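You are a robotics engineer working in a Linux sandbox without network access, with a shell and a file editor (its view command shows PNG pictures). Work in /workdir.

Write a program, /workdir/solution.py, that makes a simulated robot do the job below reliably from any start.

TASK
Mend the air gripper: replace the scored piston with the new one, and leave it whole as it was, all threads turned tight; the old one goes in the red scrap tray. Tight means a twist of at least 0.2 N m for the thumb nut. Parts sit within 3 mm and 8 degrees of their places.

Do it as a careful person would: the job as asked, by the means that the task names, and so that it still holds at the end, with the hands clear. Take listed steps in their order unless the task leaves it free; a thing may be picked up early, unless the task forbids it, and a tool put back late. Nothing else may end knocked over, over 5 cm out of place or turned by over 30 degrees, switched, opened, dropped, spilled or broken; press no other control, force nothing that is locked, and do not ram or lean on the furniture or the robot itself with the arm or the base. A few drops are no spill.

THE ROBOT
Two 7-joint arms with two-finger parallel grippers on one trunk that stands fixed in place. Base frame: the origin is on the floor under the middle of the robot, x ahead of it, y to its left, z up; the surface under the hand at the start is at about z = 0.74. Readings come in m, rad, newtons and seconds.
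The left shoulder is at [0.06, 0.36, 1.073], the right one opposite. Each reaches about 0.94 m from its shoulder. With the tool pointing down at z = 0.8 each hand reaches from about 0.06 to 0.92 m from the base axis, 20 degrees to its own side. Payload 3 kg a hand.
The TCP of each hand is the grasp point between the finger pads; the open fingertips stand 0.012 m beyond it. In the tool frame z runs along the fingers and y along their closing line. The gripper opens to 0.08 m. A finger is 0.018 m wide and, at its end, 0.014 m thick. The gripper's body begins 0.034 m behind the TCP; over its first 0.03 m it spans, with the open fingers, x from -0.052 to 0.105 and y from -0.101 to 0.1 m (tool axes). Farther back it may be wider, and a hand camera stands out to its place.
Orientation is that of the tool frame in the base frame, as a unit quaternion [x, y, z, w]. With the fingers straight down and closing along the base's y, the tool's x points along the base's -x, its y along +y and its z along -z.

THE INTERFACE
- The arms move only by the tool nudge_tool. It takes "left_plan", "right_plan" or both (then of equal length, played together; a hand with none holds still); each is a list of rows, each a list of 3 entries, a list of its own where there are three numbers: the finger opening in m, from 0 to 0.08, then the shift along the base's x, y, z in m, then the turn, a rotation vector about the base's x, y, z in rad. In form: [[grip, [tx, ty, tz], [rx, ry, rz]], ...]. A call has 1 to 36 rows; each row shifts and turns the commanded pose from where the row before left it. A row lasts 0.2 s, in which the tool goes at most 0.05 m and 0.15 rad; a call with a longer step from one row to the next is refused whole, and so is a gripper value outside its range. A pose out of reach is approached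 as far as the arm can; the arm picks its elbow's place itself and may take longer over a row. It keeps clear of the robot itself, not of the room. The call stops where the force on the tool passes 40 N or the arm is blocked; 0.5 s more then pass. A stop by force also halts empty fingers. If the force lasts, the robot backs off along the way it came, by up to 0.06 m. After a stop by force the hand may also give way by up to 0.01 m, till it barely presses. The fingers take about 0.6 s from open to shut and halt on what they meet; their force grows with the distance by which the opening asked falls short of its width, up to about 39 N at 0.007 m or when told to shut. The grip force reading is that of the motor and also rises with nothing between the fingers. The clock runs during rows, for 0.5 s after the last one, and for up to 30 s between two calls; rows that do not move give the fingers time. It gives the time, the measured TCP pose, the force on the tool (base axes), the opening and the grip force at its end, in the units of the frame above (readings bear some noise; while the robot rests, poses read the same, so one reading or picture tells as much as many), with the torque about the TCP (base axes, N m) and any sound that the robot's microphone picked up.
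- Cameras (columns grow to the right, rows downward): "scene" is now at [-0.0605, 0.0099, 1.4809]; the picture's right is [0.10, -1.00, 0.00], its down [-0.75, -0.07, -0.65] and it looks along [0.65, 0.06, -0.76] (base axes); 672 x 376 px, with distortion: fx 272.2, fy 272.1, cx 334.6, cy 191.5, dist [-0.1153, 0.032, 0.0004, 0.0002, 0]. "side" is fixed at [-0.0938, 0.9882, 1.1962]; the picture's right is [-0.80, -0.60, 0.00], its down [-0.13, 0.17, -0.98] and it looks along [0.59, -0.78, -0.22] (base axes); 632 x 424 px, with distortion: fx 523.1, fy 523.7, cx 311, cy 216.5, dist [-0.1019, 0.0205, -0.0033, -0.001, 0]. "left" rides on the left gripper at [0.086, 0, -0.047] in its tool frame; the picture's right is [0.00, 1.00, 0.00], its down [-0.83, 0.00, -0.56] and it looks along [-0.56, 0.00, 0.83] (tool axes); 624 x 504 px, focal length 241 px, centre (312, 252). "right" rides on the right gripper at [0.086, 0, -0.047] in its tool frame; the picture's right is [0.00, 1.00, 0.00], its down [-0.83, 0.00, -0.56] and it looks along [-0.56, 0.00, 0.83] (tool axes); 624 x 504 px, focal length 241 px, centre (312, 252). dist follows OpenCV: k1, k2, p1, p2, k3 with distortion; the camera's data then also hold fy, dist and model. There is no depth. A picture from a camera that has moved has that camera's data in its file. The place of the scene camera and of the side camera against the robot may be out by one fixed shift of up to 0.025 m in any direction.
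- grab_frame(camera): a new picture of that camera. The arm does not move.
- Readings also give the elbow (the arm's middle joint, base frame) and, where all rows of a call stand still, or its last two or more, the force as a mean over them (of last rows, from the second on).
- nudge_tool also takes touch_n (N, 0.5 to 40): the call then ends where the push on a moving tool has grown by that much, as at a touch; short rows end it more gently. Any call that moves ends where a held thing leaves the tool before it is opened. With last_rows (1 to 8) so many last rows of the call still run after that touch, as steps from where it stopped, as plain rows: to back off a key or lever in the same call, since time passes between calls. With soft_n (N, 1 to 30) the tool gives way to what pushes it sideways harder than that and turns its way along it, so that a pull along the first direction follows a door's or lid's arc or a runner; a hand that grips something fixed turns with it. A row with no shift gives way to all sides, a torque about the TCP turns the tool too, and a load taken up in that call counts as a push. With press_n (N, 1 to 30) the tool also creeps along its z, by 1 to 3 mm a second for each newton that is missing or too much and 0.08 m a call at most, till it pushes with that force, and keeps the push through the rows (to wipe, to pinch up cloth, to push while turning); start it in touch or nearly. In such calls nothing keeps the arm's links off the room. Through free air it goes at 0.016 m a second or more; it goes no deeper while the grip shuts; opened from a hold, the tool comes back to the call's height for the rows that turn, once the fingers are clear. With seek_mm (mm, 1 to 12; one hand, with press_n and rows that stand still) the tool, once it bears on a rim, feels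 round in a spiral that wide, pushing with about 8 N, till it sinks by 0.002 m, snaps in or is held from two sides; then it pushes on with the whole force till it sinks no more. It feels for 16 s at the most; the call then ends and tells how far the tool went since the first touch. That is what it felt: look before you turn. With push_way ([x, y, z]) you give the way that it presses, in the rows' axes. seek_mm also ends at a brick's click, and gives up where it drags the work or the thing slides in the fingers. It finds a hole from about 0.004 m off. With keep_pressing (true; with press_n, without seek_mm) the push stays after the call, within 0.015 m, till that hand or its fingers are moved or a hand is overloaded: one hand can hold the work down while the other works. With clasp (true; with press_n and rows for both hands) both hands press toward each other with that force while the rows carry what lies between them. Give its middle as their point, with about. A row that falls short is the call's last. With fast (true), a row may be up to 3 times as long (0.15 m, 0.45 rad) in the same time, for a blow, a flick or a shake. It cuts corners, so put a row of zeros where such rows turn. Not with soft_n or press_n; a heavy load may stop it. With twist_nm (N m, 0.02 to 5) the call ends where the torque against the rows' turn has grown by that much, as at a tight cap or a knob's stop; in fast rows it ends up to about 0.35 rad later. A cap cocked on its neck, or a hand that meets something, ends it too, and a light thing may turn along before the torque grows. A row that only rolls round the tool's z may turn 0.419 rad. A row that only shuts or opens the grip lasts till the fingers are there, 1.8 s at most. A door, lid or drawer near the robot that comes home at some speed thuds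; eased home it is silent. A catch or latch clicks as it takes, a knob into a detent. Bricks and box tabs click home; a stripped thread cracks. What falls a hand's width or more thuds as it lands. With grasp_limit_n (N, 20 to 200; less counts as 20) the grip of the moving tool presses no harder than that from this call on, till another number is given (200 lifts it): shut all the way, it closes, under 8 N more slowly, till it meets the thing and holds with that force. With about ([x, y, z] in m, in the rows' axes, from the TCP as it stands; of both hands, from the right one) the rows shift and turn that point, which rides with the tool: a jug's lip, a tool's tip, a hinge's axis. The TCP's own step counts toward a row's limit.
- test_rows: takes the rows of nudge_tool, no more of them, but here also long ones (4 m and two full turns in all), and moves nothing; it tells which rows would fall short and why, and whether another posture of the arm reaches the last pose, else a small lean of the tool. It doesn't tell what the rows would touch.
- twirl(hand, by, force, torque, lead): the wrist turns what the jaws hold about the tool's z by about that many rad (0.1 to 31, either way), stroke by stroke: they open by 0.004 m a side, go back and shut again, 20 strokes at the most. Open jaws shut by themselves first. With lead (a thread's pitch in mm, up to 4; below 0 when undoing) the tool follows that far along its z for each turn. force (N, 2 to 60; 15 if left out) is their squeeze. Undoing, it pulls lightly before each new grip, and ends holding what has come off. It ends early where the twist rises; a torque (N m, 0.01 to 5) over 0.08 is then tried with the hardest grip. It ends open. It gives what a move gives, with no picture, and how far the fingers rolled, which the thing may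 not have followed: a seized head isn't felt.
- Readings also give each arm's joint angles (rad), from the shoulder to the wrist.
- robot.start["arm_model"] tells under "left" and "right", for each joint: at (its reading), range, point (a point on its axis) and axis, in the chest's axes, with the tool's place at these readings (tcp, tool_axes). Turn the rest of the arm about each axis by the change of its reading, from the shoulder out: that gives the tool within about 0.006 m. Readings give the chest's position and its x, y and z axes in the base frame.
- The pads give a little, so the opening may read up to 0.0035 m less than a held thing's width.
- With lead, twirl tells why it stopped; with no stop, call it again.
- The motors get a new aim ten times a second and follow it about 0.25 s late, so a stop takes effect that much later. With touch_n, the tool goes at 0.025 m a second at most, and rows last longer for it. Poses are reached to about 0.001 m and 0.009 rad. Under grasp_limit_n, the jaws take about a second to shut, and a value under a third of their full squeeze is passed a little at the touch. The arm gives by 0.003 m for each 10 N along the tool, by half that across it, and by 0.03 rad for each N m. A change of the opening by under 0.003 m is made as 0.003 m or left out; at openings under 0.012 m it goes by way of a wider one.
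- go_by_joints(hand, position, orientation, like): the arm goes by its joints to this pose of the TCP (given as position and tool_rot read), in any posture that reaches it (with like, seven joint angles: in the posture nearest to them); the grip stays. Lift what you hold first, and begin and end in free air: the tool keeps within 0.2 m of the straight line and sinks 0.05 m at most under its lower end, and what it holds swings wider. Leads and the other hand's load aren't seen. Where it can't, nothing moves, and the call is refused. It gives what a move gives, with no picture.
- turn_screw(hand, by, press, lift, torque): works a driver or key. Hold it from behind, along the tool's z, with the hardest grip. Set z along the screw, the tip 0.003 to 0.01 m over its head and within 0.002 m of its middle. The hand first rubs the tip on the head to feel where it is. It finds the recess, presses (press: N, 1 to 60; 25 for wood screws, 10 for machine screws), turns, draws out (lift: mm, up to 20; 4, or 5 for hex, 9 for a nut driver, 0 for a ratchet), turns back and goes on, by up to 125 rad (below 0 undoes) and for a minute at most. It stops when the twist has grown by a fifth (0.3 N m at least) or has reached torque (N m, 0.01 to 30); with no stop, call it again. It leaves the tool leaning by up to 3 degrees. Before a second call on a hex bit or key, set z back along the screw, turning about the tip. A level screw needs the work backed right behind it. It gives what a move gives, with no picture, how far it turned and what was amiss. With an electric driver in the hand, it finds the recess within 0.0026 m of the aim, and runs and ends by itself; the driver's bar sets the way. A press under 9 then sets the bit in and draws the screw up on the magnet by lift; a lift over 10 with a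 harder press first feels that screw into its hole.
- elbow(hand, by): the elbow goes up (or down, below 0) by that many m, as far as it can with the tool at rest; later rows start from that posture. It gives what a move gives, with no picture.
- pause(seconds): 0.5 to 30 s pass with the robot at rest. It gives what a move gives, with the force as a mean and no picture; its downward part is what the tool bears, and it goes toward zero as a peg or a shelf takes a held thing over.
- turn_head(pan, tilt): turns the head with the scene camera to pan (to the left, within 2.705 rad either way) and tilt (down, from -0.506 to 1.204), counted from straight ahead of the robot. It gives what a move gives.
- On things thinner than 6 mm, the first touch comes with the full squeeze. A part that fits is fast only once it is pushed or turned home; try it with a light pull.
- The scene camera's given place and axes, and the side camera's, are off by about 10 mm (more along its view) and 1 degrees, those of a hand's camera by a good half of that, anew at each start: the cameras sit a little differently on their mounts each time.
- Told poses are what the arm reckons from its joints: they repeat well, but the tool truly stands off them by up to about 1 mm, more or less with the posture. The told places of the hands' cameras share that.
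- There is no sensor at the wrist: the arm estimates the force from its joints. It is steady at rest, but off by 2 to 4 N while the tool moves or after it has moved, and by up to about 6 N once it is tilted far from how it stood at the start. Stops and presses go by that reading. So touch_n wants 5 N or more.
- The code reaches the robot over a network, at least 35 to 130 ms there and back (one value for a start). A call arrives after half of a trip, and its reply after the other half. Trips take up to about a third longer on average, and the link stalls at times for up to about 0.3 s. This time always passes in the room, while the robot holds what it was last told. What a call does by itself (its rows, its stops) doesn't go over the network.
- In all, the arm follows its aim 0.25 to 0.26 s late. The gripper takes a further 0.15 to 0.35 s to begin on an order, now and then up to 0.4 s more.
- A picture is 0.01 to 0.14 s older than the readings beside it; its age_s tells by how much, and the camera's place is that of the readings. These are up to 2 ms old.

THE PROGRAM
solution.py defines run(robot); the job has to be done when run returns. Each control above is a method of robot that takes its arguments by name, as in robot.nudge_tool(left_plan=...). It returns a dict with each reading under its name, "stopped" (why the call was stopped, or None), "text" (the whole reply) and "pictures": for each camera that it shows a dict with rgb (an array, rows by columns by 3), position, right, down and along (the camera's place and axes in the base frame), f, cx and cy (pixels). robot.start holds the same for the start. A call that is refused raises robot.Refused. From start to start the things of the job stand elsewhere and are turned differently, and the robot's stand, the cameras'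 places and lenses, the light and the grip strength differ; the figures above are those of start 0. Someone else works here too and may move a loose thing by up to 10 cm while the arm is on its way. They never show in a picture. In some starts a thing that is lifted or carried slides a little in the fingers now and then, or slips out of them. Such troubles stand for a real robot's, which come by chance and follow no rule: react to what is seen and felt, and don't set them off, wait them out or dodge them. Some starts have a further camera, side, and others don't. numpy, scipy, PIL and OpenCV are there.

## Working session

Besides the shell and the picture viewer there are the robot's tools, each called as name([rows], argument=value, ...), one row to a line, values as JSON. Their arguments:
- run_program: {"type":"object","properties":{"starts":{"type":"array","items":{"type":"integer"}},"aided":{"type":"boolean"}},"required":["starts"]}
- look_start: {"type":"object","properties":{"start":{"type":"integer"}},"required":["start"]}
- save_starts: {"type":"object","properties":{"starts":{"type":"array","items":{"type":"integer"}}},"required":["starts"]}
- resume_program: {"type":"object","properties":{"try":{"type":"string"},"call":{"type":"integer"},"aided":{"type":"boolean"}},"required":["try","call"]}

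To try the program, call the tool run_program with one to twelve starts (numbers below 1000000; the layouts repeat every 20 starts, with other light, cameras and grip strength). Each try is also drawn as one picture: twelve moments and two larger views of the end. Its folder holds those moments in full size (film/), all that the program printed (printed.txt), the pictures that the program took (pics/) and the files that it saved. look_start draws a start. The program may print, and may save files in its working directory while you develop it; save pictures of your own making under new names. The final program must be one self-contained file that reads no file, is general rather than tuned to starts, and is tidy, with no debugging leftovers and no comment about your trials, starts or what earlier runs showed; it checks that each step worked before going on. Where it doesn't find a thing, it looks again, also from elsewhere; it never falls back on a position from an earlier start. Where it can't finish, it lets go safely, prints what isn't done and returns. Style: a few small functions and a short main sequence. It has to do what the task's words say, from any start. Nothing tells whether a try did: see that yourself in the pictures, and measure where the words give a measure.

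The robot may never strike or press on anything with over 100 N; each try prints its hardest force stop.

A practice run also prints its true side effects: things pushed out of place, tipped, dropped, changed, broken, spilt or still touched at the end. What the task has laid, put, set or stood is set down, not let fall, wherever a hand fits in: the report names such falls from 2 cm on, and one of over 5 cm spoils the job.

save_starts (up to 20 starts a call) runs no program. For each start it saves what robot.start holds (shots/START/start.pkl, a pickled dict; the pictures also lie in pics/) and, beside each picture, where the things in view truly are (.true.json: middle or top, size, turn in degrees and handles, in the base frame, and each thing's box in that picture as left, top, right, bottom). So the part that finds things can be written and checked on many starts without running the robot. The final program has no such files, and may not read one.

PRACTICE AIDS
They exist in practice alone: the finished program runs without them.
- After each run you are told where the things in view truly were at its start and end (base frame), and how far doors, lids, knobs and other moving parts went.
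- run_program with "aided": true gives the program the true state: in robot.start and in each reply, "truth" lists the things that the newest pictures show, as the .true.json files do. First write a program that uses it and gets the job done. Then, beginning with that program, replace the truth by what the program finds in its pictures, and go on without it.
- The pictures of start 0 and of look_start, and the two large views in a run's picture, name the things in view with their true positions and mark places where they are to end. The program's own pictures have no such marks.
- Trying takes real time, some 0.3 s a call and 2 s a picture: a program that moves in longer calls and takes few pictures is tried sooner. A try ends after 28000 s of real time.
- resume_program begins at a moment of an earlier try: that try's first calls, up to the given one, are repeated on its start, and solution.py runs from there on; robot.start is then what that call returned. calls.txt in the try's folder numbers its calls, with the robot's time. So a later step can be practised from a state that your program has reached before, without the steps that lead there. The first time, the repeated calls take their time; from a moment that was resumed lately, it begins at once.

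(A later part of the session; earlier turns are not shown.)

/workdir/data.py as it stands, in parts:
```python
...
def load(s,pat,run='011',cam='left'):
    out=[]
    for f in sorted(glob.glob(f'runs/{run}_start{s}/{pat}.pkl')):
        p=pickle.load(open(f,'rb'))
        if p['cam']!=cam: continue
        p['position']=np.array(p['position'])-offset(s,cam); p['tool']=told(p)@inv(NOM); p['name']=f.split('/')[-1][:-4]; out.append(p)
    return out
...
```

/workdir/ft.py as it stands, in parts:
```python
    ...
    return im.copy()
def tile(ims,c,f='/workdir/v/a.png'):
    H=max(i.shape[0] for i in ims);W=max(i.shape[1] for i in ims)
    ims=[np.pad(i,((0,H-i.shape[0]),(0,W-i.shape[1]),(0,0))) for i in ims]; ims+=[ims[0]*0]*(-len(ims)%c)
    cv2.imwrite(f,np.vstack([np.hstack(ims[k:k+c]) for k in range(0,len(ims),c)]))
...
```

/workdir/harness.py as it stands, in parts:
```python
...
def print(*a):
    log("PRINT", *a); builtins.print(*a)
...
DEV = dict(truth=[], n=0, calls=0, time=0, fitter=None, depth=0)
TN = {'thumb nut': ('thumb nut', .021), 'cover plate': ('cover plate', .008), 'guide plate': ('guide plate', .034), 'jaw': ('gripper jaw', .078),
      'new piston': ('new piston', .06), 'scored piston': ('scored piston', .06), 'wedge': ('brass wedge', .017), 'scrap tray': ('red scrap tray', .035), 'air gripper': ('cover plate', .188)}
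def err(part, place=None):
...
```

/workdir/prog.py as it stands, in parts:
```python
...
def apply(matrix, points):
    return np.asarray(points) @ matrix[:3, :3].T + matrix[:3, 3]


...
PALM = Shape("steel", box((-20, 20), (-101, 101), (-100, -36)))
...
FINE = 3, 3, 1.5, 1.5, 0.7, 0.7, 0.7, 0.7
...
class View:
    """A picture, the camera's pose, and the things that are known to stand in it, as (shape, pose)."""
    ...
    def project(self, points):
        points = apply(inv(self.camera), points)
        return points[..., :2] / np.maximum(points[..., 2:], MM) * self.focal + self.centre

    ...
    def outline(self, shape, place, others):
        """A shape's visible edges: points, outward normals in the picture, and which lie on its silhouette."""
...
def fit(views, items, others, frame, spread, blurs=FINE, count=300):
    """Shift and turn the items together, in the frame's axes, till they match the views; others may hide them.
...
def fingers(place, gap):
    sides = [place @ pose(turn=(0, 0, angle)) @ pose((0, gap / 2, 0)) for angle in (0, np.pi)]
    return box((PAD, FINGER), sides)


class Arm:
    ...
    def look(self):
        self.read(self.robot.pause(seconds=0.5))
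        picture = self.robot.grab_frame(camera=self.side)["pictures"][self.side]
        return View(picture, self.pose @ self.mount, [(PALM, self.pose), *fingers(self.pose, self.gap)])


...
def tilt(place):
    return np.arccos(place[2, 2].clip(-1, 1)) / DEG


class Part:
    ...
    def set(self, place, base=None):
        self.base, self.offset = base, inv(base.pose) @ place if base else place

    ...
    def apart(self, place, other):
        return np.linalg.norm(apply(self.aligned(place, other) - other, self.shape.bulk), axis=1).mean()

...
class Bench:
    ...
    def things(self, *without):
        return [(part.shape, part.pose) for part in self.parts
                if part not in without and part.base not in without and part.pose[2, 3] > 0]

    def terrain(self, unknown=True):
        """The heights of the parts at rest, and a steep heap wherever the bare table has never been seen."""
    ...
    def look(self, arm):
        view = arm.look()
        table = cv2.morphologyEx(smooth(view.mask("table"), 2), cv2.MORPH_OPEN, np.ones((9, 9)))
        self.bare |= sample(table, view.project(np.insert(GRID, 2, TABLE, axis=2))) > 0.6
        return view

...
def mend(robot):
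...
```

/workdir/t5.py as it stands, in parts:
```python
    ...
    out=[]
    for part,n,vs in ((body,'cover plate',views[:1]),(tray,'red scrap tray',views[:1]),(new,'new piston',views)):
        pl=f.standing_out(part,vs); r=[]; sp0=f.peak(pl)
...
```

```bash
cd /workdir; grep -v '^    \. \|^   pic' runs/014_start15/log.txt | cut -c1-170 | head -130
```

```text
 find air gripper
  examine air gripper [553 95 810]
  fit 0.77 moved 0.9 air gripper at [570 50 834] h0 t1 ERR [-0.1 -0.5 0.2] true y-90.0 t0
  fit 0.77 moved 3.4 air gripper at [570 50 834] h0 t0 ERR [-0.1 -0.4 0.3] true y-90.0 t0
  fit 0.77 moved 2.8 air gripper at [570 50 835] h-180 t0 ERR [-0.2 -0.5 0.5] true y-90.0 t0
  fit 0.28 moved 2.8 air gripper at [558 56 834] h45 t0 ERR [-12.2 5.8 -0.1] true y-90.0 t0
  examined -> True air gripper at [570 49 834] h0 t0 ERR [0.4 -0.6 0.0] true y-90.0 t0
 find scrap tray
  examine scrap tray [563 -298 752]
  fit 0.72 moved 1.8 scrap tray at [560 -289 757] h0 t0 ERR [-0.1 0.9 -0.1] true y-90.0 t0
  fit 0.73 moved 2.1 scrap tray at [560 -289 757] h-180 t1 ERR [-0.2 0.8 -0.3] true y-90.0 t0
  fit 0.74 moved 2.0 scrap tray at [560 -289 757] h0 t0 ERR [-0.0 0.8 -0.3] true y-90.0 t0
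  fit 0.39 moved 2.6 scrap tray at [575 -304 757] h91 t1 ERR [15.2 -14.0 0.3] true y-90.0 t0
  examined -> True scrap tray at [560 -289 758] h0 t0 ERR [-0.0 0.8 0.5] true y-90.0 t0
 find new piston
  examine new piston [423 57 753]
  fit 0.68 moved 0.5 new piston at [422 58 770] h1 t0 ERR [0.2 -0.4 0.1] true y113.0 t0
  fit 0.37 moved 1.8 new piston at [439 56 753] h80 t106 ERR [17.4 -1.7 -16.6] true y113.0 t0
  fit 0.37 moved 1.7 new piston at [421 40 753] h-8 t105 ERR [-1.0 -18.0 -17.2] true y113.0 t0
  fit 0.37 moved 2.2 new piston at [439 56 753] h80 t106 ERR [17.2 -1.8 -16.9] true y113.0 t0
  examined -> True new piston at [422 57 770] h-0 t0 ERR [0.1 -0.6 0.0] true y113.0 t0
BRING thumb nut -> None t=58.5 c39 wall=86
  fit 0.87 moved 0.7 thumb nut at [570 119 848] h-2 t0 ERR [0.0 -0.7 -0.1] true y-90.0 t0
 confirmed thumb nut at [570 119 848] h0 t0 ERR [0.3 -0.6 0.5] true y-90.0 t0
  in fingers: seen-believed [0.4 0.0 -0.4] pitch -0.0 thumb nut at [570 120 861] h96 t0 ERR [0.1 -0.1 -0.2] true y-42.0 t0
  in fingers: seen-believed [0.5 -0.0 -0.4] pitch 0.5 thumb nut at [570 210 760] h48 t0 ERR [-0.1 -0.0 0.3] true y-90.0 t0
  lowered ok short -0.4
  fit 0.94 moved 0.4 thumb nut at [570 210 751] h1 t0 ERR [0.2 0.1 0.6] true y-90.0 t0
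 confirmed thumb nut at [570 210 750] h-0 t0 ERR [0.2 -0.3 0.5] true y-90.0 t0
BRING thumb nut -> None t=216.0 c132 wall=393
  fit 0.90 moved 0.9 thumb nut at [570 -21 848] h-2 t0 ERR [-0.1 -0.8 0.0] true y-90.0 t0
 confirmed thumb nut at [571 -21 848] h0 t0 ERR [0.6 -0.6 0.5] true y-90.0 t0
  in fingers: seen-believed [0.4 0.0 -0.0] pitch 0.7 thumb nut at [570 -20 862] h96 t0 ERR [0.1 -0.1 0.7] true y-43.0 t0
  in fingers: seen-believed [0.3 -0.0 -0.0] pitch 0.6 thumb nut at [470 -90 761] h48 t0 ERR [0.2 0.1 0.0] true y-91.0 t0
  lowered ok short -0.2
  fit 0.92 moved 0.3 thumb nut at [470 -90 751] h3 t0 ERR [0.1 0.5 0.5] true y-91.0 t0
 confirmed thumb nut at [470 -90 750] h-0 t0 ERR [0.2 0.2 0.5] true y-91.0 t0
before [570.4 49.4 740.0] 0.11
TRUE_UP [570.0 49.9 740.0] -0.04 n=[23, 23]
BRING cover plate -> None t=372.3 c225 wall=700
  fit 1.08 moved 0.8 cover plate at [570 50 835] h0 t0 ERR [0.1 0.2 0.6] true y-90.0 t0
 confirmed cover plate at [570 50 834] h-0 t0 ERR [0.0 -0.1 0.0] true y-90.0 t0
  in fingers: seen-believed [-0.8 0.0 -0.2] pitch -0.3 cover plate at [570 50 834] h0 t0 ERR [-0.4 -0.1 -0.2] true y-90.0 t0
  in fingers: seen-believed [-0.4 -0.0 -0.4] pitch -0.4 cover plate at [470 184 754] h0 t0 ERR [0.1 -0.7 -0.4] true y-90.0 t0
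  lowered ok short 0.2
  fit 1.01 moved 0.5 cover plate at [470 184 744] h0 t0 ERR [0.0 0.7 0.4] true y-90.0 t0
 confirmed cover plate at [470 184 744] h-0 t0 ERR [-0.0 0.5 0.0] true y-90.0 t0
BRING jaw -> None t=400.3 c250 wall=754
  fit 0.77 moved 1.2 jaw at [570 79 848] h-1 t0 ERR [0.1 -0.6 0.5] true y90.0 t0
 confirmed jaw at [570 80 847] h-0 t0 ERR [0.1 0.3 0.0] true y90.0 t0
  in fingers: seen-believed [1.6 0.0 -0.4] pitch 1.7 jaw at [570 80 847] h-0 t0 ERR [-0.2 0.3 -0.0] true y90.0 t0
  in fingers: seen-believed [-0.2 0.0 -0.1] pitch 1.0 jaw at [420 -3 789] h-0 t0 ERR [-0.3 -0.1 -0.2] true y90.0 t0
  lowered ok short 0.1
  fit 1.01 moved 1.2 jaw at [420 -5 778] h0 t1 ERR [-0.2 -1.3 -0.8] true y90.0 t0
 confirmed jaw at [420 -4 779] h0 t0 ERR [-0.1 -0.4 0.0] true y90.0 t0
BRING jaw -> None t=427.0 c275 wall=803
  fit 0.91 moved 1.4 jaw at [570 21 847] h-179 t1 ERR [0.0 1.6 0.4] true y-90.0 t0
 confirmed jaw at [570 19 847] h180 t0 ERR [0.0 0.4 0.0] true y-90.0 t0
  in fingers: seen-believed [0.1 0.0 0.0] pitch 0.9 jaw at [570 19 847] h-180 t0 ERR [0.1 0.4 -0.0] true y-90.0 t0
  in fingers: seen-believed [-0.6 -0.0 0.0] pitch 0.6 jaw at [420 -66 789] h180 t0 ERR [-0.0 -0.2 0.0] true y-90.0 t0
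  lowered ok short 0.1
  fit 0.97 moved 2.6 jaw at [419 -68 778] h179 t2 ERR [-0.8 -1.2 -1.2] true y-90.0 t0
  examine jaw [420 -66 779]
  fit 0.78 moved 1.1 jaw at [420 -66 779] h180 t1 ERR [0.1 0.7 -0.3] true y-90.0 t0
  fit 0.78 moved 0.7 jaw at [420 -66 779] h-180 t1 ERR [0.2 0.6 -0.4] true y-90.0 t0
  fit 0.79 moved 1.5 jaw at [420 -66 779] h-180 t1 ERR [0.2 0.7 -0.4] true y-90.0 t0
  fit 0.78 moved 3.0 jaw at [420 -66 778] h180 t1 ERR [0.2 0.6 -0.5] true y-90.0 t0
  examined -> True jaw at [420 -67 779] h-180 t0 ERR [0.3 0.2 0.0] true y-90.0 t0
 confirmed jaw at [420 -67 779] h-180 t0 ERR [0.3 0.2 0.0] true y-90.0 t0
BRING guide plate -> None t=460.8 c308 wall=865
  fit 0.79 moved 0.7 guide plate at [570 49 813] h0 t1 ERR [-0.1 -0.7 -0.4] true y-90.0 t0
 confirmed guide plate at [570 50 813] h-0 t0 ERR [0.0 -0.1 0.0] true y-90.0 t0
  in fingers: seen-believed [-1.0 0.0 0.1] pitch 0.1 guide plate at [570 50 813] h-0 t0 ERR [0.4 0.8 0.0] true y-90.0 t0
  in fingers: seen-believed [-1.0 0.0 0.2] pitch 0.2 guide plate at [350 120 768] h0 t0 ERR [-0.1 0.4 0.6] true y-90.0 t0
  lowered ok short 0.0
  fit 0.86 moved 1.3 guide plate at [350 119 756] h0 t0 ERR [-0.2 -0.2 -0.7] true y-90.0 t0
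 confirmed guide plate at [350 120 757] h-0 t0 ERR [-0.2 0.8 0.0] true y-90.0 t0
BRING scored piston -> scrap tray t=494.2 c333 wall=923
  fit 0.79 moved 1.5 scrap tray at [560 -290 757] h0 t1 ERR [-0.2 -0.4 -0.3] true y-90.0 t0
 confirmed scrap tray at [560 -289 758] h0 t0 ERR [-0.0 0.8 0.5] true y-90.0 t0
  fit 0.70 moved 0.9 scored piston at [569 50 794] h3 t1 ERR [-0.7 0.8 0.1] true y-90.0 t0
 confirmed scored piston at [570 50 794] h-0 t0 ERR [0.0 0.9 0.0] true y-90.0 t0
   test_rows: right hand would fall short: row 2 (row 2: the arm would meet the other arm; short by 0.13 m and 0.314 rad; no clear posture reaches the last pose from here
  in fingers: seen-believed [-1.0 0.0 -0.0] pitch 0.5 scored piston at [571 50 794] h-0 t0 ERR [0.5 0.8 0.0] true y-90.0 t0
  in fingers: seen-believed [0.0 0.0 -2.2] pitch -2.7 scored piston at [560 -170 780] h1 t0 ERR [0.2 0.2 -0.4] true y-89.0 t0
  SLIDE 3.1 scored piston at [560 -167 782] h1 t3 ERR [0.2 3.0 1.6] true y-89.0 t0
  lowered ok short 3.2
   test_rows: right hand would fall short: row 1, 2 (row 1: the arm would meet the other arm; short by 0.005 m and 0.017 rad; no clear posture reaches the last pose from 
  fit 0.00 moved 0.0 scrap tray at [560 -289 758] h0 t0 ERR [-0.0 0.8 0.5] true y-90.0 t0
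  examine scrap tray [560 -289 758]
   test_rows: right hand would fall short: row 1, 2 (row 1: the arm would meet the other arm; short by 0.005 m and 0.017 rad; no clear posture reaches the last pose from 
   test_rows: right hand would fall short: row 1, 2 (row 1: the arm would meet the other arm; short by 0.053 m and 0.0 rad; no clear posture reaches the last pose from he
   test_rows: right hand would fall short: row 1, 2 (row 1: the arm would meet the other arm; short by 0.047 m and 0.105 rad; no clear posture reaches the last pose from 
   test_rows: right hand would fall short: row 1, 2 (row 1: the arm would meet the other arm; short by 0.053 m and 0.122 rad; no clear posture reaches the last pose from 
  examined -> False scrap tray at [0 0 -982] h0 t0 ERR [-560.0 290.0 -1739.5] true y-90.0 t0
 find scrap tray
  examine scrap tray [565 -298 752]
  fit 0.74 moved 1.2 scrap tray at [560 -289 757] h0 t0 ERR [-0.5 0.7 0.0] true y-90.0 t0
  fit 0.73 moved 2.0 scrap tray at [560 -289 757] h0 t1 ERR [-0.5 0.7 0.0] true y-90.0 t0
  fit 0.73 moved 3.1 scrap tray at [560 -289 757] h-180 t0 ERR [-0.5 0.8 0.2] true y-90.0 t0
  fit 0.41 moved 0.6 scrap tray at [575 -274 757] h90 t0 ERR [14.5 15.8 0.3] true y-90.0 t0
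  examined -> True scrap tray at [560 -289 758] h0 t0 ERR [-0.4 0.8 0.5] true y-90.0 t0
 confirmed scrap tray at [560 -289 758] h0 t0 ERR [-0.4 0.8 0.5] true y-90.0 t0
   test_rows: left hand would fall short: row 2 (row 2: the arm would meet the other arm; short by 0.13 m and 0.244 rad; no clear posture reaches the last pose from here;
  fit 0.71 moved 2.1 scored piston at [440 -288 771] h-1 t0 ERR [0.3 0.9 0.8] true y-89.0 t0
 confirmed scored piston at [441 -286 770] h-0 t0 ERR [1.1 2.7 0.0] true y-89.0 t0
  in fingers: seen-believed [-1.0 -0.0 -1.0] pitch -1.2 scored piston at [441 -286 770] h-0 t0 ERR [-0.5 2.7 0.0] true y-89.0 t0
  in fingers: seen-believed [-1.7 -0.0 -0.9] pitch -1.7 scored piston at [559 -289 783] h0 t0 ERR [-0.6 2.7 -0.6] true y-88.0 t0
  lowered ok short -0.1
  fit 0.67 moved 1.5 scrap tray at [560 -290 757] h0 t1 ERR [-0.2 -0.2 -0.4] true y-90.0 t0
 confirmed scrap tray at [560 -289 758] h0 t0 ERR [-0.4 0.8 0.5] true y-90.0 t0
  fit 0.59 moved 5.7 scored piston at [560 -295 770] h-0 t0 ERR [-0.5 -3.2 -3.8] true y-88.0 t0
  examine scored piston [560 -290 770]
  fit 0.60 moved 1.0 scored piston at [560 -292 774] h1 t0 ERR [-0.2 0.5 -0.1] true y-88.0 t0
  fit 0.57 moved 1.7 scored piston at [560 -292 772] h-4 t0 ERR [0.0 0.1 -1.8] true y-88.0 t0
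  fit 0.39 moved 1.2 scored piston at [576 -291 757] h84 t107 ERR [16.2 1.1 -16.6] true y-88.0 t0
  fit 0.39 moved 1.8 scored piston at [576 -291 757] h84 t107 ERR [16.2 1.0 -16.8] true y-88.0 t0
  examined -> True scored piston at [560 -292 770] h-0 t0 ERR [-0.3 0.5 -4.0] true y-88.0 t0
 confirmed scored piston at [560 -292 770] h-0 t0 ERR [-0.3 0.5 -4.0] true y-88.0 t0
BRING new piston -> air gripper t=599.8 c422 wall=1079
  fit 0.70 moved 0.8 new piston at [422 57 770] h-2 t1 ERR [-0.0 -1.3 -0.2] true y113.0 t0
 confirmed new piston at [422 57 770] h-0 t0 ERR [0.1 -0.6 0.0] true y113.0 t0
  in fingers: seen-believed [1.2 -0.0 -1.7] pitch -1.3 new piston at [422 57 770] h-0 t0 ERR [0.7 -0.6 -0.0] true y113.0 t0
  in fingers: seen-believed [-4.7 -0.0 -4.4] pitch -10.1 new piston at [570 50 836] h0 t0 ERR [-0.1 0.1 -0.1] true y113.0 t0
  SLIDE 4.7 new piston at [570 49 838] h0 t9 ERR [-0.1 -1.4 2.5] true y113.0 t0
  lowered BLOCKED short 32.7
  in fingers: seen-believed [5.8 0.0 -5.6] pitch 1.1 new piston at [570 50 836] h-0 t0 ERR [-0.0 -2.3 2.2] true y114.0 t11
  SLIDE 5.6 new piston at [570 52 841] h-0 t2 ERR [-0.0 0.3 6.9] true y114.0 t11
  lowered BLOCKED short 37.1
  in fingers: seen-believed [3.5 -0.0 -4.4] pitch -3.4 new piston at [570 51 836] h0 t0 ERR [0.4 -0.3 6.6] true y115.0 t11
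```

```bash
cd /workdir; awk '/BRING new/{f=1} f' runs/014_start15/log.txt | grep -v '^    \. \|^   pic' | cut -c1-130 | sed -n '11,75p'; grep -h "SLID" -B1 runs/01[01]*/log.txt | grep -v '^--' | paste - - | cut -c1-100
```

```text
  in fingers: seen-believed [3.5 -0.0 -4.4] pitch -3.4 new piston at [570 51 836] h0 t0 ERR [0.4 -0.3 6.6] true y115.0 t11
  SLIDE 4.0 new piston at [570 54 839] h0 t2 ERR [0.4 2.6 9.7] true y115.0 t11
  lowered BLOCKED short 37.7
  in fingers: seen-believed [2.0 0.0 -3.2] pitch -3.2 new piston at [570 50 836] h0 t0 ERR [-0.4 2.7 9.6] true y115.0 t13
  SLIDE 2.1 new piston at [570 51 837] h0 t2 ERR [-0.4 4.1 11.4] true y115.0 t13
  lowered BLOCKED short 40.4
  in fingers: seen-believed [4.0 0.0 -5.5] pitch -5.7 new piston at [571 50 836] h0 t0 ERR [-0.2 3.3 11.4] true y115.0 t15
  SLIDE 5.6 new piston at [571 54 841] h0 t5 ERR [-0.2 7.3 15.9] true y115.0 t15
  lowered BLOCKED short 43.7
  in fingers: seen-believed [3.1 -0.0 11.8] pitch -2.5 new piston at [570 -129 782] h0 t0 ERR [-0.4 -0.3 12.3] true y146.0 t63
  SLIDE 11.7 new piston at [570 -112 785] h0 t16 ERR [-0.5 16.6 14.9] true y146.0 t63
  lowered ok short 5.3
  fit 0.36 moved 2.6 new piston at [569 297 775] h-3 t1 ERR [0.1 21.3 21.2] true y-155.0 t108
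  examine new piston [570 295 775]
  fit 0.48 moved 0.9 new piston at [570 281 754] h1 t106 ERR [0.6 4.7 -0.0] true y-155.0 t108
  fit 0.47 moved 1.2 new piston at [570 281 754] h1 t108 ERR [1.0 5.4 0.1] true y-155.0 t108
  fit 0.48 moved 1.0 new piston at [570 281 754] h0 t106 ERR [0.5 4.7 0.2] true y-155.0 t108
  fit 0.29 moved 3.8 new piston at [573 246 753] h-171 t106 ERR [3.9 -30.4 -0.6] true y-155.0 t108
  examined -> True new piston at [570 281 754] h0 t106 ERR [0.5 4.7 0.2] true y-155.0 t108
 confirmed new piston at [570 281 754] h0 t106 ERR [0.5 4.7 0.2] true y-155.0 t108
  in fingers: seen-believed [-3.3 -0.0 -3.9] pitch 1.3 new piston at [570 281 754] h0 t106 ERR [-0.1 4.7 1.2] true y-155.0 t107
  in fingers: seen-believed [-3.0 -0.0 -4.6] pitch 1.6 new piston at [469 34 785] h0 t43 ERR [0.2 2.9 -4.1] true y133.0 t45
  lowered ok short -4.9
  fit 0.21 moved 9.6 new piston at [473 44 770] h-5 t43 ERR [5.7 -28.5 -0.0] true y150.0 t0
  examine new piston [471 34 770]
  fit 0.71 moved 0.6 new piston at [466 72 771] h13 t0 ERR [-0.8 0.4 0.6] true y150.0 t0
  fit 0.40 moved 1.7 new piston at [462 58 770] h-12 t42 ERR [-4.5 -14.0 -0.1] true y150.0 t0
  fit 0.39 moved 2.0 new piston at [479 79 753] h116 t107 ERR [11.9 6.9 -16.8] true y150.0 t0
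  fit 0.39 moved 1.9 new piston at [481 77 753] h109 t107 ERR [13.7 4.8 -17.3] true y150.0 t0
  examined -> True new piston at [466 72 770] h0 t0 ERR [-1.0 0.3 0.0] true y150.0 t0
 confirmed new piston at [466 72 770] h0 t0 ERR [-1.0 0.3 0.0] true y150.0 t0
  in fingers: seen-believed [0.3 -0.0 -1.3] pitch -1.2 new piston at [466 72 770] h0 t0 ERR [0.3 0.3 0.0] true y150.0 t0
  in fingers: seen-believed [-6.1 -0.0 -2.1] pitch -7.9 new piston at [570 50 836] h-0 t0 ERR [-0.0 0.1 -0.3] true y149.0 t0
  SLIDE 4.3 new piston at [570 47 836] h-0 t7 ERR [-0.0 -2.9 0.3] true y149.0 t0
  lowered BLOCKED short 31.2
  in fingers: seen-believed [4.1 0.0 -6.6] pitch -2.2 new piston at [570 50 836] h-0 t0 ERR [0.2 -3.0 -0.4] true y149.0 t7
  SLIDE 6.6 new piston at [570 54 841] h-0 t1 ERR [0.2 0.6 5.3] true y149.0 t7
  lowered BLOCKED short 35.6
  in fingers: seen-believed [3.3 -0.0 -4.5] pitch -1.0 new piston at [570 51 836] h0 t0 ERR [-0.1 -0.1 5.7] true y150.0 t10
  SLIDE 4.2 new piston at [570 53 839] h0 t0 ERR [-0.1 2.1 9.3] true y150.0 t10
  lowered BLOCKED short 32.1
  in fingers: seen-believed [2.9 -0.0 -5.2] pitch -2.5 new piston at [571 50 836] h0 t0 ERR [-0.3 2.0 9.1] true y149.0 t10
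  SLIDE 4.8 new piston at [571 52 840] h0 t1 ERR [-0.3 4.4 13.3] true y149.0 t10
  lowered BLOCKED short 43.4
  in fingers: seen-believed [1.7 -0.0 -4.0] pitch -7.9 new piston at [571 50 836] h-0 t0 ERR [-0.4 4.8 13.2] true y149.0 t11
  SLIDE 4.4 new piston at [571 54 839] h-0 t7 ERR [-0.3 8.9 15.9] true y149.0 t11
  lowered BLOCKED short 41.8
  in fingers: seen-believed [5.0 0.0 12.2] pitch 0.5 new piston at [569 -129 783] h0 t0 ERR [0.1 0.6 12.5] true y162.0 t61
  SLIDE 13.3 new piston at [569 -112 787] h0 t14 ERR [0.1 18.4 16.3] true y162.0 t61
  lowered BLOCKED short 13.1
PRINT Trying again: something is in the way under the new piston.
  fit 0.30 moved 13.0 new piston at [568 274 770] h3 t0 ERR [1.0 15.6 16.0] true y-167.0 t108
  examine new piston [570 286 770]
  fit 0.63 moved 0.4 new piston at [567 258 754] h177 t107 ERR [-0.3 -0.4 -0.4] true y-167.0 t108
  fit 0.63 moved 0.8 new piston at [567 258 753] h177 t107 ERR [-0.3 -0.5 -0.7] true y-167.0 t108
  fit 0.63 moved 8.1 new piston at [567 258 754] h177 t107 ERR [-0.3 -0.3 -0.4] true y-167.0 t108
  fit 0.41 moved 1.1 new piston at [579 248 753] h60 t107 ERR [11.5 -10.3 -0.9] true y-167.0 t108
  examined -> True new piston at [567 258 753] h177 t107 ERR [-0.3 -0.5 -0.7] true y-167.0 t108
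 confirmed new piston at [567 258 753] h177 t107 ERR [-0.3 -0.5 -0.7] true y-167.0 t108
  in fingers: seen-believed [-2.4 -0.0 2.5] pitch -3.6 new piston at [566 258 753] h177 t107 ERR [-0.1 -0.4 -0.6] true y-169.0 t10
  in fingers: seen-believed [-4.9 0.0 3.3] pitch -3.8 new piston at [469 31 785] h0 t32 ERR [0.2 -0.7 -0.1] true y-35.0 t32
  SLIDE 2.5 new piston at [469 29 785] h0 t32 ERR [0.2 -3.2 0.2] true y-35.0 t32
  lowered ok short -0.2
  fit 0.16 moved 4.7 new piston at [468 34 775] h-1 t32 ERR [-2.5 -32.2 5.3] true y-70.0 t0
  examine new piston [470 29 776]
   in hand [-0.1 -0.5 -2.6] 0	!!!! SLID cover
   in hand [-1.1  3.6 -0.2] 18	!!!! SLID old
   in hand [ -0.8  -0.4 -16.9] 0	!!!! SLID nut+
   in hand [-0.2  5.   0.4] 23	!!!! SLID old
   in hand [0.1 3.5 0.1] 18	!!!! SLID new
   in hand [  0.3 -42.3  -1.6] 2	!!!! SLID guide
   in hand [ -0.3 -13.8  -0.5] 0	!!!! SLID jaw-
   in hand [ 0.  -4.7  0.9] 0	!!!! SLID jaw+
   in hand [-0.5 17.5 14.6] 117	!!!! SLID old
   in hand [ 0.7 -0.5 -2.6] 0	!!!! SLID cover
   in hand [-0.3  4.2  0.4] 19	!!!! SLID old
   in hand [ 0.3 17.2 14.9] 112	!!!! SLID old
   in hand [ 0.8  0.7 -4.7] 3	!!!! SLID cover
   in hand [-0.9 18.8 17.8] 109	!!!! SLID old
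   in hand [-0.5 17.6 17.2] 109	!!!! SLID old
   in hand [-0.7  2.9  0.9] 19	!!!! SLID old
   in hand [-1.  -0.3 -1. ] 4	!!!! SLID new
   in hand [-1.9 -3.4 -2.5] 14	!!!! SLID jaw-
   in hand [-0.4  0.1 -4.3] 1	!!!! SLID guide
   in hand [0.6 6.9 2.5] 28	!!!! SLID old
   in hand [-0.1  7.8  1.3] 24	!!!! SLID new
   in hand [ -9.5 -38.9  -9.4] 12	!!!! SLID guide
   in hand [ -0.3 -13.8  -0.1] 0	!!!! SLID jaw-
   in hand [-0.2 -4.5  0.3] 0	!!!! SLID jaw+
   in hand [ -3.1   2.3 -11.3] 35	!!!! SLID nut-
   in hand [-0.8  0.8 -3.6] 0	!!!! SLID guide
   in hand [-0.6 18.  16.3] 109	!!!! SLID old
   in hand [-0.6 16.4 15.6] 110	!!!! SLID old
```

```bash
cd /workdir; for s in 0 6; do echo == $s; grep "TRUE_UP\|SLIDE\|lowered" runs/014_start$s/log.txt | head -12 | cut -c1-100;  awk '/BRING new/{f=1} f' runs/014_start$s/log.txt | grep -B3 -A1 "STOP.*40\|was stopped" | cut -c1-200 | head -24; done; awk '/BRING new/{f=1} f' runs/014_start0/log.txt | head -16 | cut -c1-150
```

```text
== 0
  lowered ok short -0.2
  lowered ok short -0.1
TRUE_UP [570.2 150.8 740.0] 0.02 n=[23, 23]
  lowered ok short -0.1
  lowered ok short 0.1
  lowered ok short -0.2
  lowered ok short -0.1
  lowered ok short -0.0
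  SLIDE 2.5 new piston at [570 151 837] h0 t5 ERR [0.3 0.1 1.2] true y118.0 t1
  lowered BLOCKED short 32.1
  SLIDE 1.5 new piston at [570 152 836] h0 t3 ERR [-0.4 1.4 1.3] true y119.0 t6
  lowered BLOCKED short 31.2
  examine new piston [770 427 753]
    . c795 t=1073.2 r p=[379.9 -520.4 1099.4] e=[-0.1 -0.4 -0.6] y0 l0 F=[-1 0 0] Mz=-0.16 gap=80.0  
    . c796 t=1076.7 l p=[741.1 435.9 861.5] e=[-28.9 8.4 18.2] y-90 l0 F=[0 0 1] Mz=-0.09 gap=80.0  STOP stopped in row 14 (left hand): the force on the tool passed its limit 
PRINT Trying again: the left hand was stopped on its way.
   test_rows: left hand would fall short: row 1, 2 (row 1: joint 2, 3 at its end (1 is at the shoulder); short by 0.437 m and 0.017 rad; no clear posture reaches the last pose from here)
--
  examine new piston [823 425 753]
    . c872 t=1174.2 r p=[379.6 -519.7 1099.2] e=[-0.4 0.3 -0.8] y0 l0 F=[-1 -0 1] Mz=0.12 gap=80.0  
    . c873 t=1178.0 l p=[795.6 431.3 859.3] e=[-26.9 6.3 16.0] y-90 l0 F=[1 2 2] Mz=0.03 gap=80.0  STOP stopped in row 16 (left hand): the force on the tool passed its limit 
PRINT Trying again: the left hand was stopped on its way.
PRINT The air gripper is not mended: the new piston is not in its place.
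== 6
  lowered ok short -0.3
  SLIDE 1.6 thumb nut at [470 -118 760] h179 t13 ERR [0.2 1.1 -1.5] true y69.0 t15
  lowered ok short -2.1
TRUE_UP [620.0 -50.6 740.0] 0.00 n=[23, 23]
  lowered ok short 0.2
  lowered ok short 0.2
  lowered ok short 0.0
  lowered ok short 0.1
  SLIDE 2.1 scored piston at [480 -298 780] h-0 t0 ERR [-0.2 1.9 0.2] true y-90.0 t0
  lowered ok short 1.1
  lowered ok short -0.1
  SLIDE 7.3 new piston at [620 -49 843] h0 t5 ERR [0.3 0.5 7.8] true y-69.0 t0
  in fingers: seen-believed [1.0 0.0 -1.0] pitch -0.0 new piston at [436 30 770] h-0 t0 ERR [0.4 -0.5 0.0] true y-37.0 t0
    . c769 t=1005.5 l p=[436.3 30.8 794.7] e=[-0.3 0.2 -0.3] y-90 l0 F=[-1 -0 -1] Mz=-0.21 gap=13.2  
    . c770 t=1008.0 l p=[615.1 -47.6 850.2] e=[-5.0 2.3 -1.0] y-90 l-0 F=[-0 0 -1] Mz=-0.07 gap=0.0  STOP stopped in row 10 (left hand): the held thing left the tool; the comma
PRINT Trying again: the left hand was stopped on its way.
    . c771 t=1009.4 l p=[615.4 -48.1 850.8] e=[0.3 -0.5 0.6] y-90 l0 F=[-1 -0 -2] Mz=-0.05 gap=20.0  
BRING new piston -> air gripper t=511.3 c353 wall=940
    . c355 t=514.8 l p=[652.4 163.4 845.5] e=[0.1 -0.7 0.5] y-90 l0 F=[-0 1 1] Mz=-0.03 gap=80.0  
   pic 40 c357
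  fit 0.74 moved 0.7 new piston at [652 164 770] h2 t1 ERR [-0.2 0.4 0.2] true y118.0 t0
 confirmed new piston at [652 164 770] h0 t0 ERR [0.3 0.1 0.0] true y118.0 t0
    . c359 t=518.1 l p=[652.3 164.5 828.6] e=[-0.0 0.4 -0.5] y-90 l0 F=[1 -1 0] Mz=-0.05 gap=33.6  
    . c360 t=520.6 l p=[653.0 164.7 784.6] e=[0.7 0.6 -0.4] y-90 l0 F=[1 1 0] Mz=0.08 gap=33.6  
    . c361 t=522.1 l p=[652.9 164.6 784.8] e=[0.6 0.5 -0.2] y-90 l0 F=[1 1 1] Mz=0.08 gap=13.1  
   pic 41 c363
  in fingers: seen-believed [-2.7 -0.0 -0.5] pitch -2.8 new piston at [653 164 770] h0 t0 ERR [-0.2 0.1 0.0] true y118.0 t1
    . c365 t=524.6 l p=[652.1 164.1 795.2] e=[-0.2 -0.0 0.6] y-90 l0 F=[0 0 -0] Mz=-0.14 gap=13.1  
    . c366 t=526.4 l p=[570.3 151.6 850.8] e=[0.1 0.4 0.0] y-90 l-0 F=[-0 0 -0] Mz=0.03 gap=13.1  
   pic 42 c368
  in fingers: seen-believed [-5.2 0.0 -2.3] pitch -7.7 new piston at [570 151 836] h0 t0 ERR [0.3 0.1 -0.3] true y118.0 t1
  SLIDE 2.5 new piston at [570 151 837] h0 t5 ERR [0.3 0.1 1.2] true y118.0 t1
    . c369 t=528.8 l p=[570.4 150.4 851.3] e=[0.2 0.3 0.5] y-90 l5 F=[0 -0 -1] Mz=0.00 gap=13.1  
```

```bash
cd /workdir; cat > rp.py <<'E'
from prog import *
import pickle,glob,sys,time
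np.set_printoptions(precision=1,suppress=True,linewidth=200)
class R:
    def __init__(s,n): s.start=pickle.load(open(f'/workdir/shots/{n%20}/start.pkl','rb'))
def pic(run,n): return pickle.load(open(f'/workdir/runs/{run}/{n:03d}.pkl','rb'))
def count(run): return len(glob.glob(f'/workdir/runs/{run}/[0-9]*.pkl'))
def view(p): return View(p,p['camera'],[(PALM,p['tool']),*fingers(p['tool'],p['gap'])])
def setp(f,p):
    for q,T in zip(f.parts,p['poses']): q.set(T)
def replay(f,run,upto):
    for n in range(1,upto+1):
        p=pic(run,n); v=view(p); f.arms[0].look=lambda:v; f.look(f.arms[0]); setp(f,p); f.terrain()
def overlay(v,items,s=1):
    im=cv2.resize((255*(v.rgb[:,:,::-1]/255.)**0.7).astype(np.uint8),None,fx=s,fy=s,interpolation=cv2.INTER_CUBIC)
    for sh,T in items:
        p,n,rim=v.outline(sh,T,items)
        for q,r in zip(v.project(p),rim): cv2.circle(im,tuple(np.round(((q+0.5)*s-0.5)*16).astype(int)),12,(0,0,255) if r else (255,0,255),-1,cv2.LINE_AA,4)
    return im[::-1,::-1].copy()
def tile(ims,c,f='/workdir/v/a.png'):
    H=max(i.shape[0] for i in ims);W=max(i.shape[1] for i in ims)
    ims=[np.pad(i,((0,H-i.shape[0]),(0,W-i.shape[1]),(0,0))) for i in ims]; ims+=[ims[0]*0]*(-len(ims)%c)
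    cv2.imwrite(f,np.vstack([np.hstack(ims[k:k+c]) for k in range(0,len(ims),c)]))
TN = {'thumb nut': ('thumb nut', .021), 'cover plate': ('cover plate', .008), 'guide plate': ('guide plate', .034), 'jaw': ('gripper jaw', .078),
      'new piston': ('new piston', .06), 'scored piston': ('scored piston', .06), 'wedge': ('brass wedge', .017), 'scrap tray': ('red scrap tray', .035), 'air gripper': ('cover plate', .188)}
def err(p,part,place):
    name,h=TN[part.name]; c=apply(place,(0,0,h/2)); L=[t for t in p['truth'] if t['name']==name]
    if not L: return np.full(3,np.nan),np.nan
    t=min(L,key=lambda t:np.linalg.norm(t['centre']-c)); return (c-t['centre'])*1000,t['tilt']
E
cat > t8.py <<'E'
from rp import *
f=mend(R(0)); ims=[]
for run in ('014_start0','014_start15','014_start6'):
    k=0
    for n in range(1,count(run)+1):
        p=pic(run,n)
        if not 0.01<p['gap']<0.06: continue
        setp(f,p); part=min(f.parts[2:],key=lambda q:np.linalg.norm(apply(q.pose,q.grip)-p['tool'][:3,3])); v=view(p)
        if part.name=='new piston': k+=1
        if k>3: break
        if 'piston' not in part.name and run!='014_start6': continue
        r=[fit([v],[(part.shape,part.pose)],f.things(part),p['tool'],sp,bl) for sp,bl in (((.6,.3,.6,0,.6,0),FINE[2:]),((2,0,4,0,15,0),(5,5)+FINE))]
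        e,t=err(p,part,part.pose); print(run[4:],n,part.name,e,t,'|',*[f"{m:.2f} {part.apart(M@part.pose,part.pose)*1000:.1f} t{tilt(M@part.pose):.0f} |" for M,m in r])
        if 'new' in part.name and k<3: ims.append(overlay(v,[(part.shape,part.pose)],2)[200:640,420:830])
tile(ims,3)
E
timeout 300 python3 t8.py
```

```text
start0 36 scored piston [ 0.1  0.8 -0. ] 0 | 0.67 0.5 t0 | 0.67 0.5 t1 |
start0 37 scored piston [ 0.2  0.4 -0.4] 0 | 0.57 0.3 t0 | 0.56 0.6 t1 |
start0 41 new piston [-0.2  0.1  0. ] 1 | 0.61 1.0 t0 | 0.62 1.7 t1 |
start0 42 new piston [ 0.3  0.1 -0.3] 1 | 0.54 0.8 t0 | 0.47 4.2 t8 |
start0 43 new piston [-0.4 -0.3  0.9] 6 | 0.43 0.7 t1 | 0.45 1.7 t3 |
start15 38 scored piston [0.5 0.8 0. ] 0 | 0.70 0.8 t0 | 0.71 1.3 t0 |
start15 39 scored piston [ 0.2  0.2 -0.4] 0 | 0.51 0.8 t0 | 0.53 2.5 t3 |
start15 46 scored piston [-0.5  2.7  0. ] 0 | 0.65 1.1 t1 | 0.65 1.3 t1 |
start15 47 scored piston [-0.6  2.7 -0.6] 0 | 0.58 1.3 t1 | 0.57 1.4 t2 |
start15 53 new piston [ 0.7 -0.6 -0. ] 0 | 0.60 1.0 t0 | 0.62 2.2 t1 |
start15 54 new piston [-0.1  0.1 -0.1] 0 | 0.56 0.7 t0 | 0.49 4.8 t9 |
start15 55 new piston [-0.  -2.3  2.2] 11 | 0.43 1.3 t0 | 0.46 7.3 t5 |
start6 11 thumb nut [ 0.1 -1.   0.4] 0 | 0.82 0.4 t0 | 0.82 0.4 t1 |
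start6 12 thumb nut [-0.2 -0.8 -0.7] 0 | 0.82 1.0 t1 | 0.83 1.6 t1 |
start6 15 thumb nut [-0.1  0.   0. ] 0 | 0.84 0.5 t0 | 0.84 0.5 t0 |
start6 24 thumb nut [-0.1 -0.9 -1.6] 90 | 0.73 1.6 t90 | 0.72 2.2 t89 |
start6 25 thumb nut [0.2 1.2 0. ] 15 | 0.77 1.5 t15 | 0.78 1.6 t14 |
start6 30 cover plate [ 0.3 -1.6  0.1] 0 | 0.86 0.9 t0 | 0.85 0.9 t0 |
start6 31 cover plate [ 0.2 -1.1 -0.5] 0 | 0.90 0.9 t0 | 0.88 0.8 t0 |
start6 34 jaw [-0.  -1.1 -0. ] 0 | 0.70 1.0 t1 | 0.73 4.1 t6 |
start6 35 jaw [ 0.2 -0.8  0.3] 0 | 0.92 0.6 t1 | 0.94 0.9 t2 |
start6 38 jaw [-0.1 -0.1  0. ] 0 | 0.79 0.5 t1 | 0.77 2.4 t4 |
start6 39 jaw [ 0.2 -0.3  0.2] 0 | 0.81 1.0 t0 | 0.82 0.9 t1 |
start6 42 guide plate [ 0.2 -0.6  0. ] 0 | 0.76 0.7 t1 | 0.79 0.8 t1 |
start6 43 guide plate [-0.3 -0.3  0.4] 0 | 0.77 0.7 t1 | 0.79 0.9 t1 |
start6 47 scored piston [ 0.4 -0.6  0. ] 0 | 0.75 0.7 t0 | 0.70 24.8 t49 |
start6 48 scored piston [-0.2 -0.  -0.8] 0 | 0.66 1.0 t0 | 0.67 1.7 t0 |
start6 52 scored piston [-0.2  1.8  0. ] 0 | 0.68 1.0 t0 | 0.67 1.1 t0 |
start6 53 scored piston [-0.4  1.7 -0.1] 0 | 0.58 0.9 t0 | 0.58 1.0 t1 |
start6 59 new piston [ 0.1 -0.6  0. ] 0 | 0.58 0.8 t0 | 0.59 1.6 t0 |
start6 60 new piston [ 0.3 -0.6  0.6] 0 | 0.55 0.6 t0 | 0.52 8.4 t6 |
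start6 61 new piston [0.  0.1 6.9] 4 | 0.44 0.3 t0 | 0.46 2.5 t3 |
```

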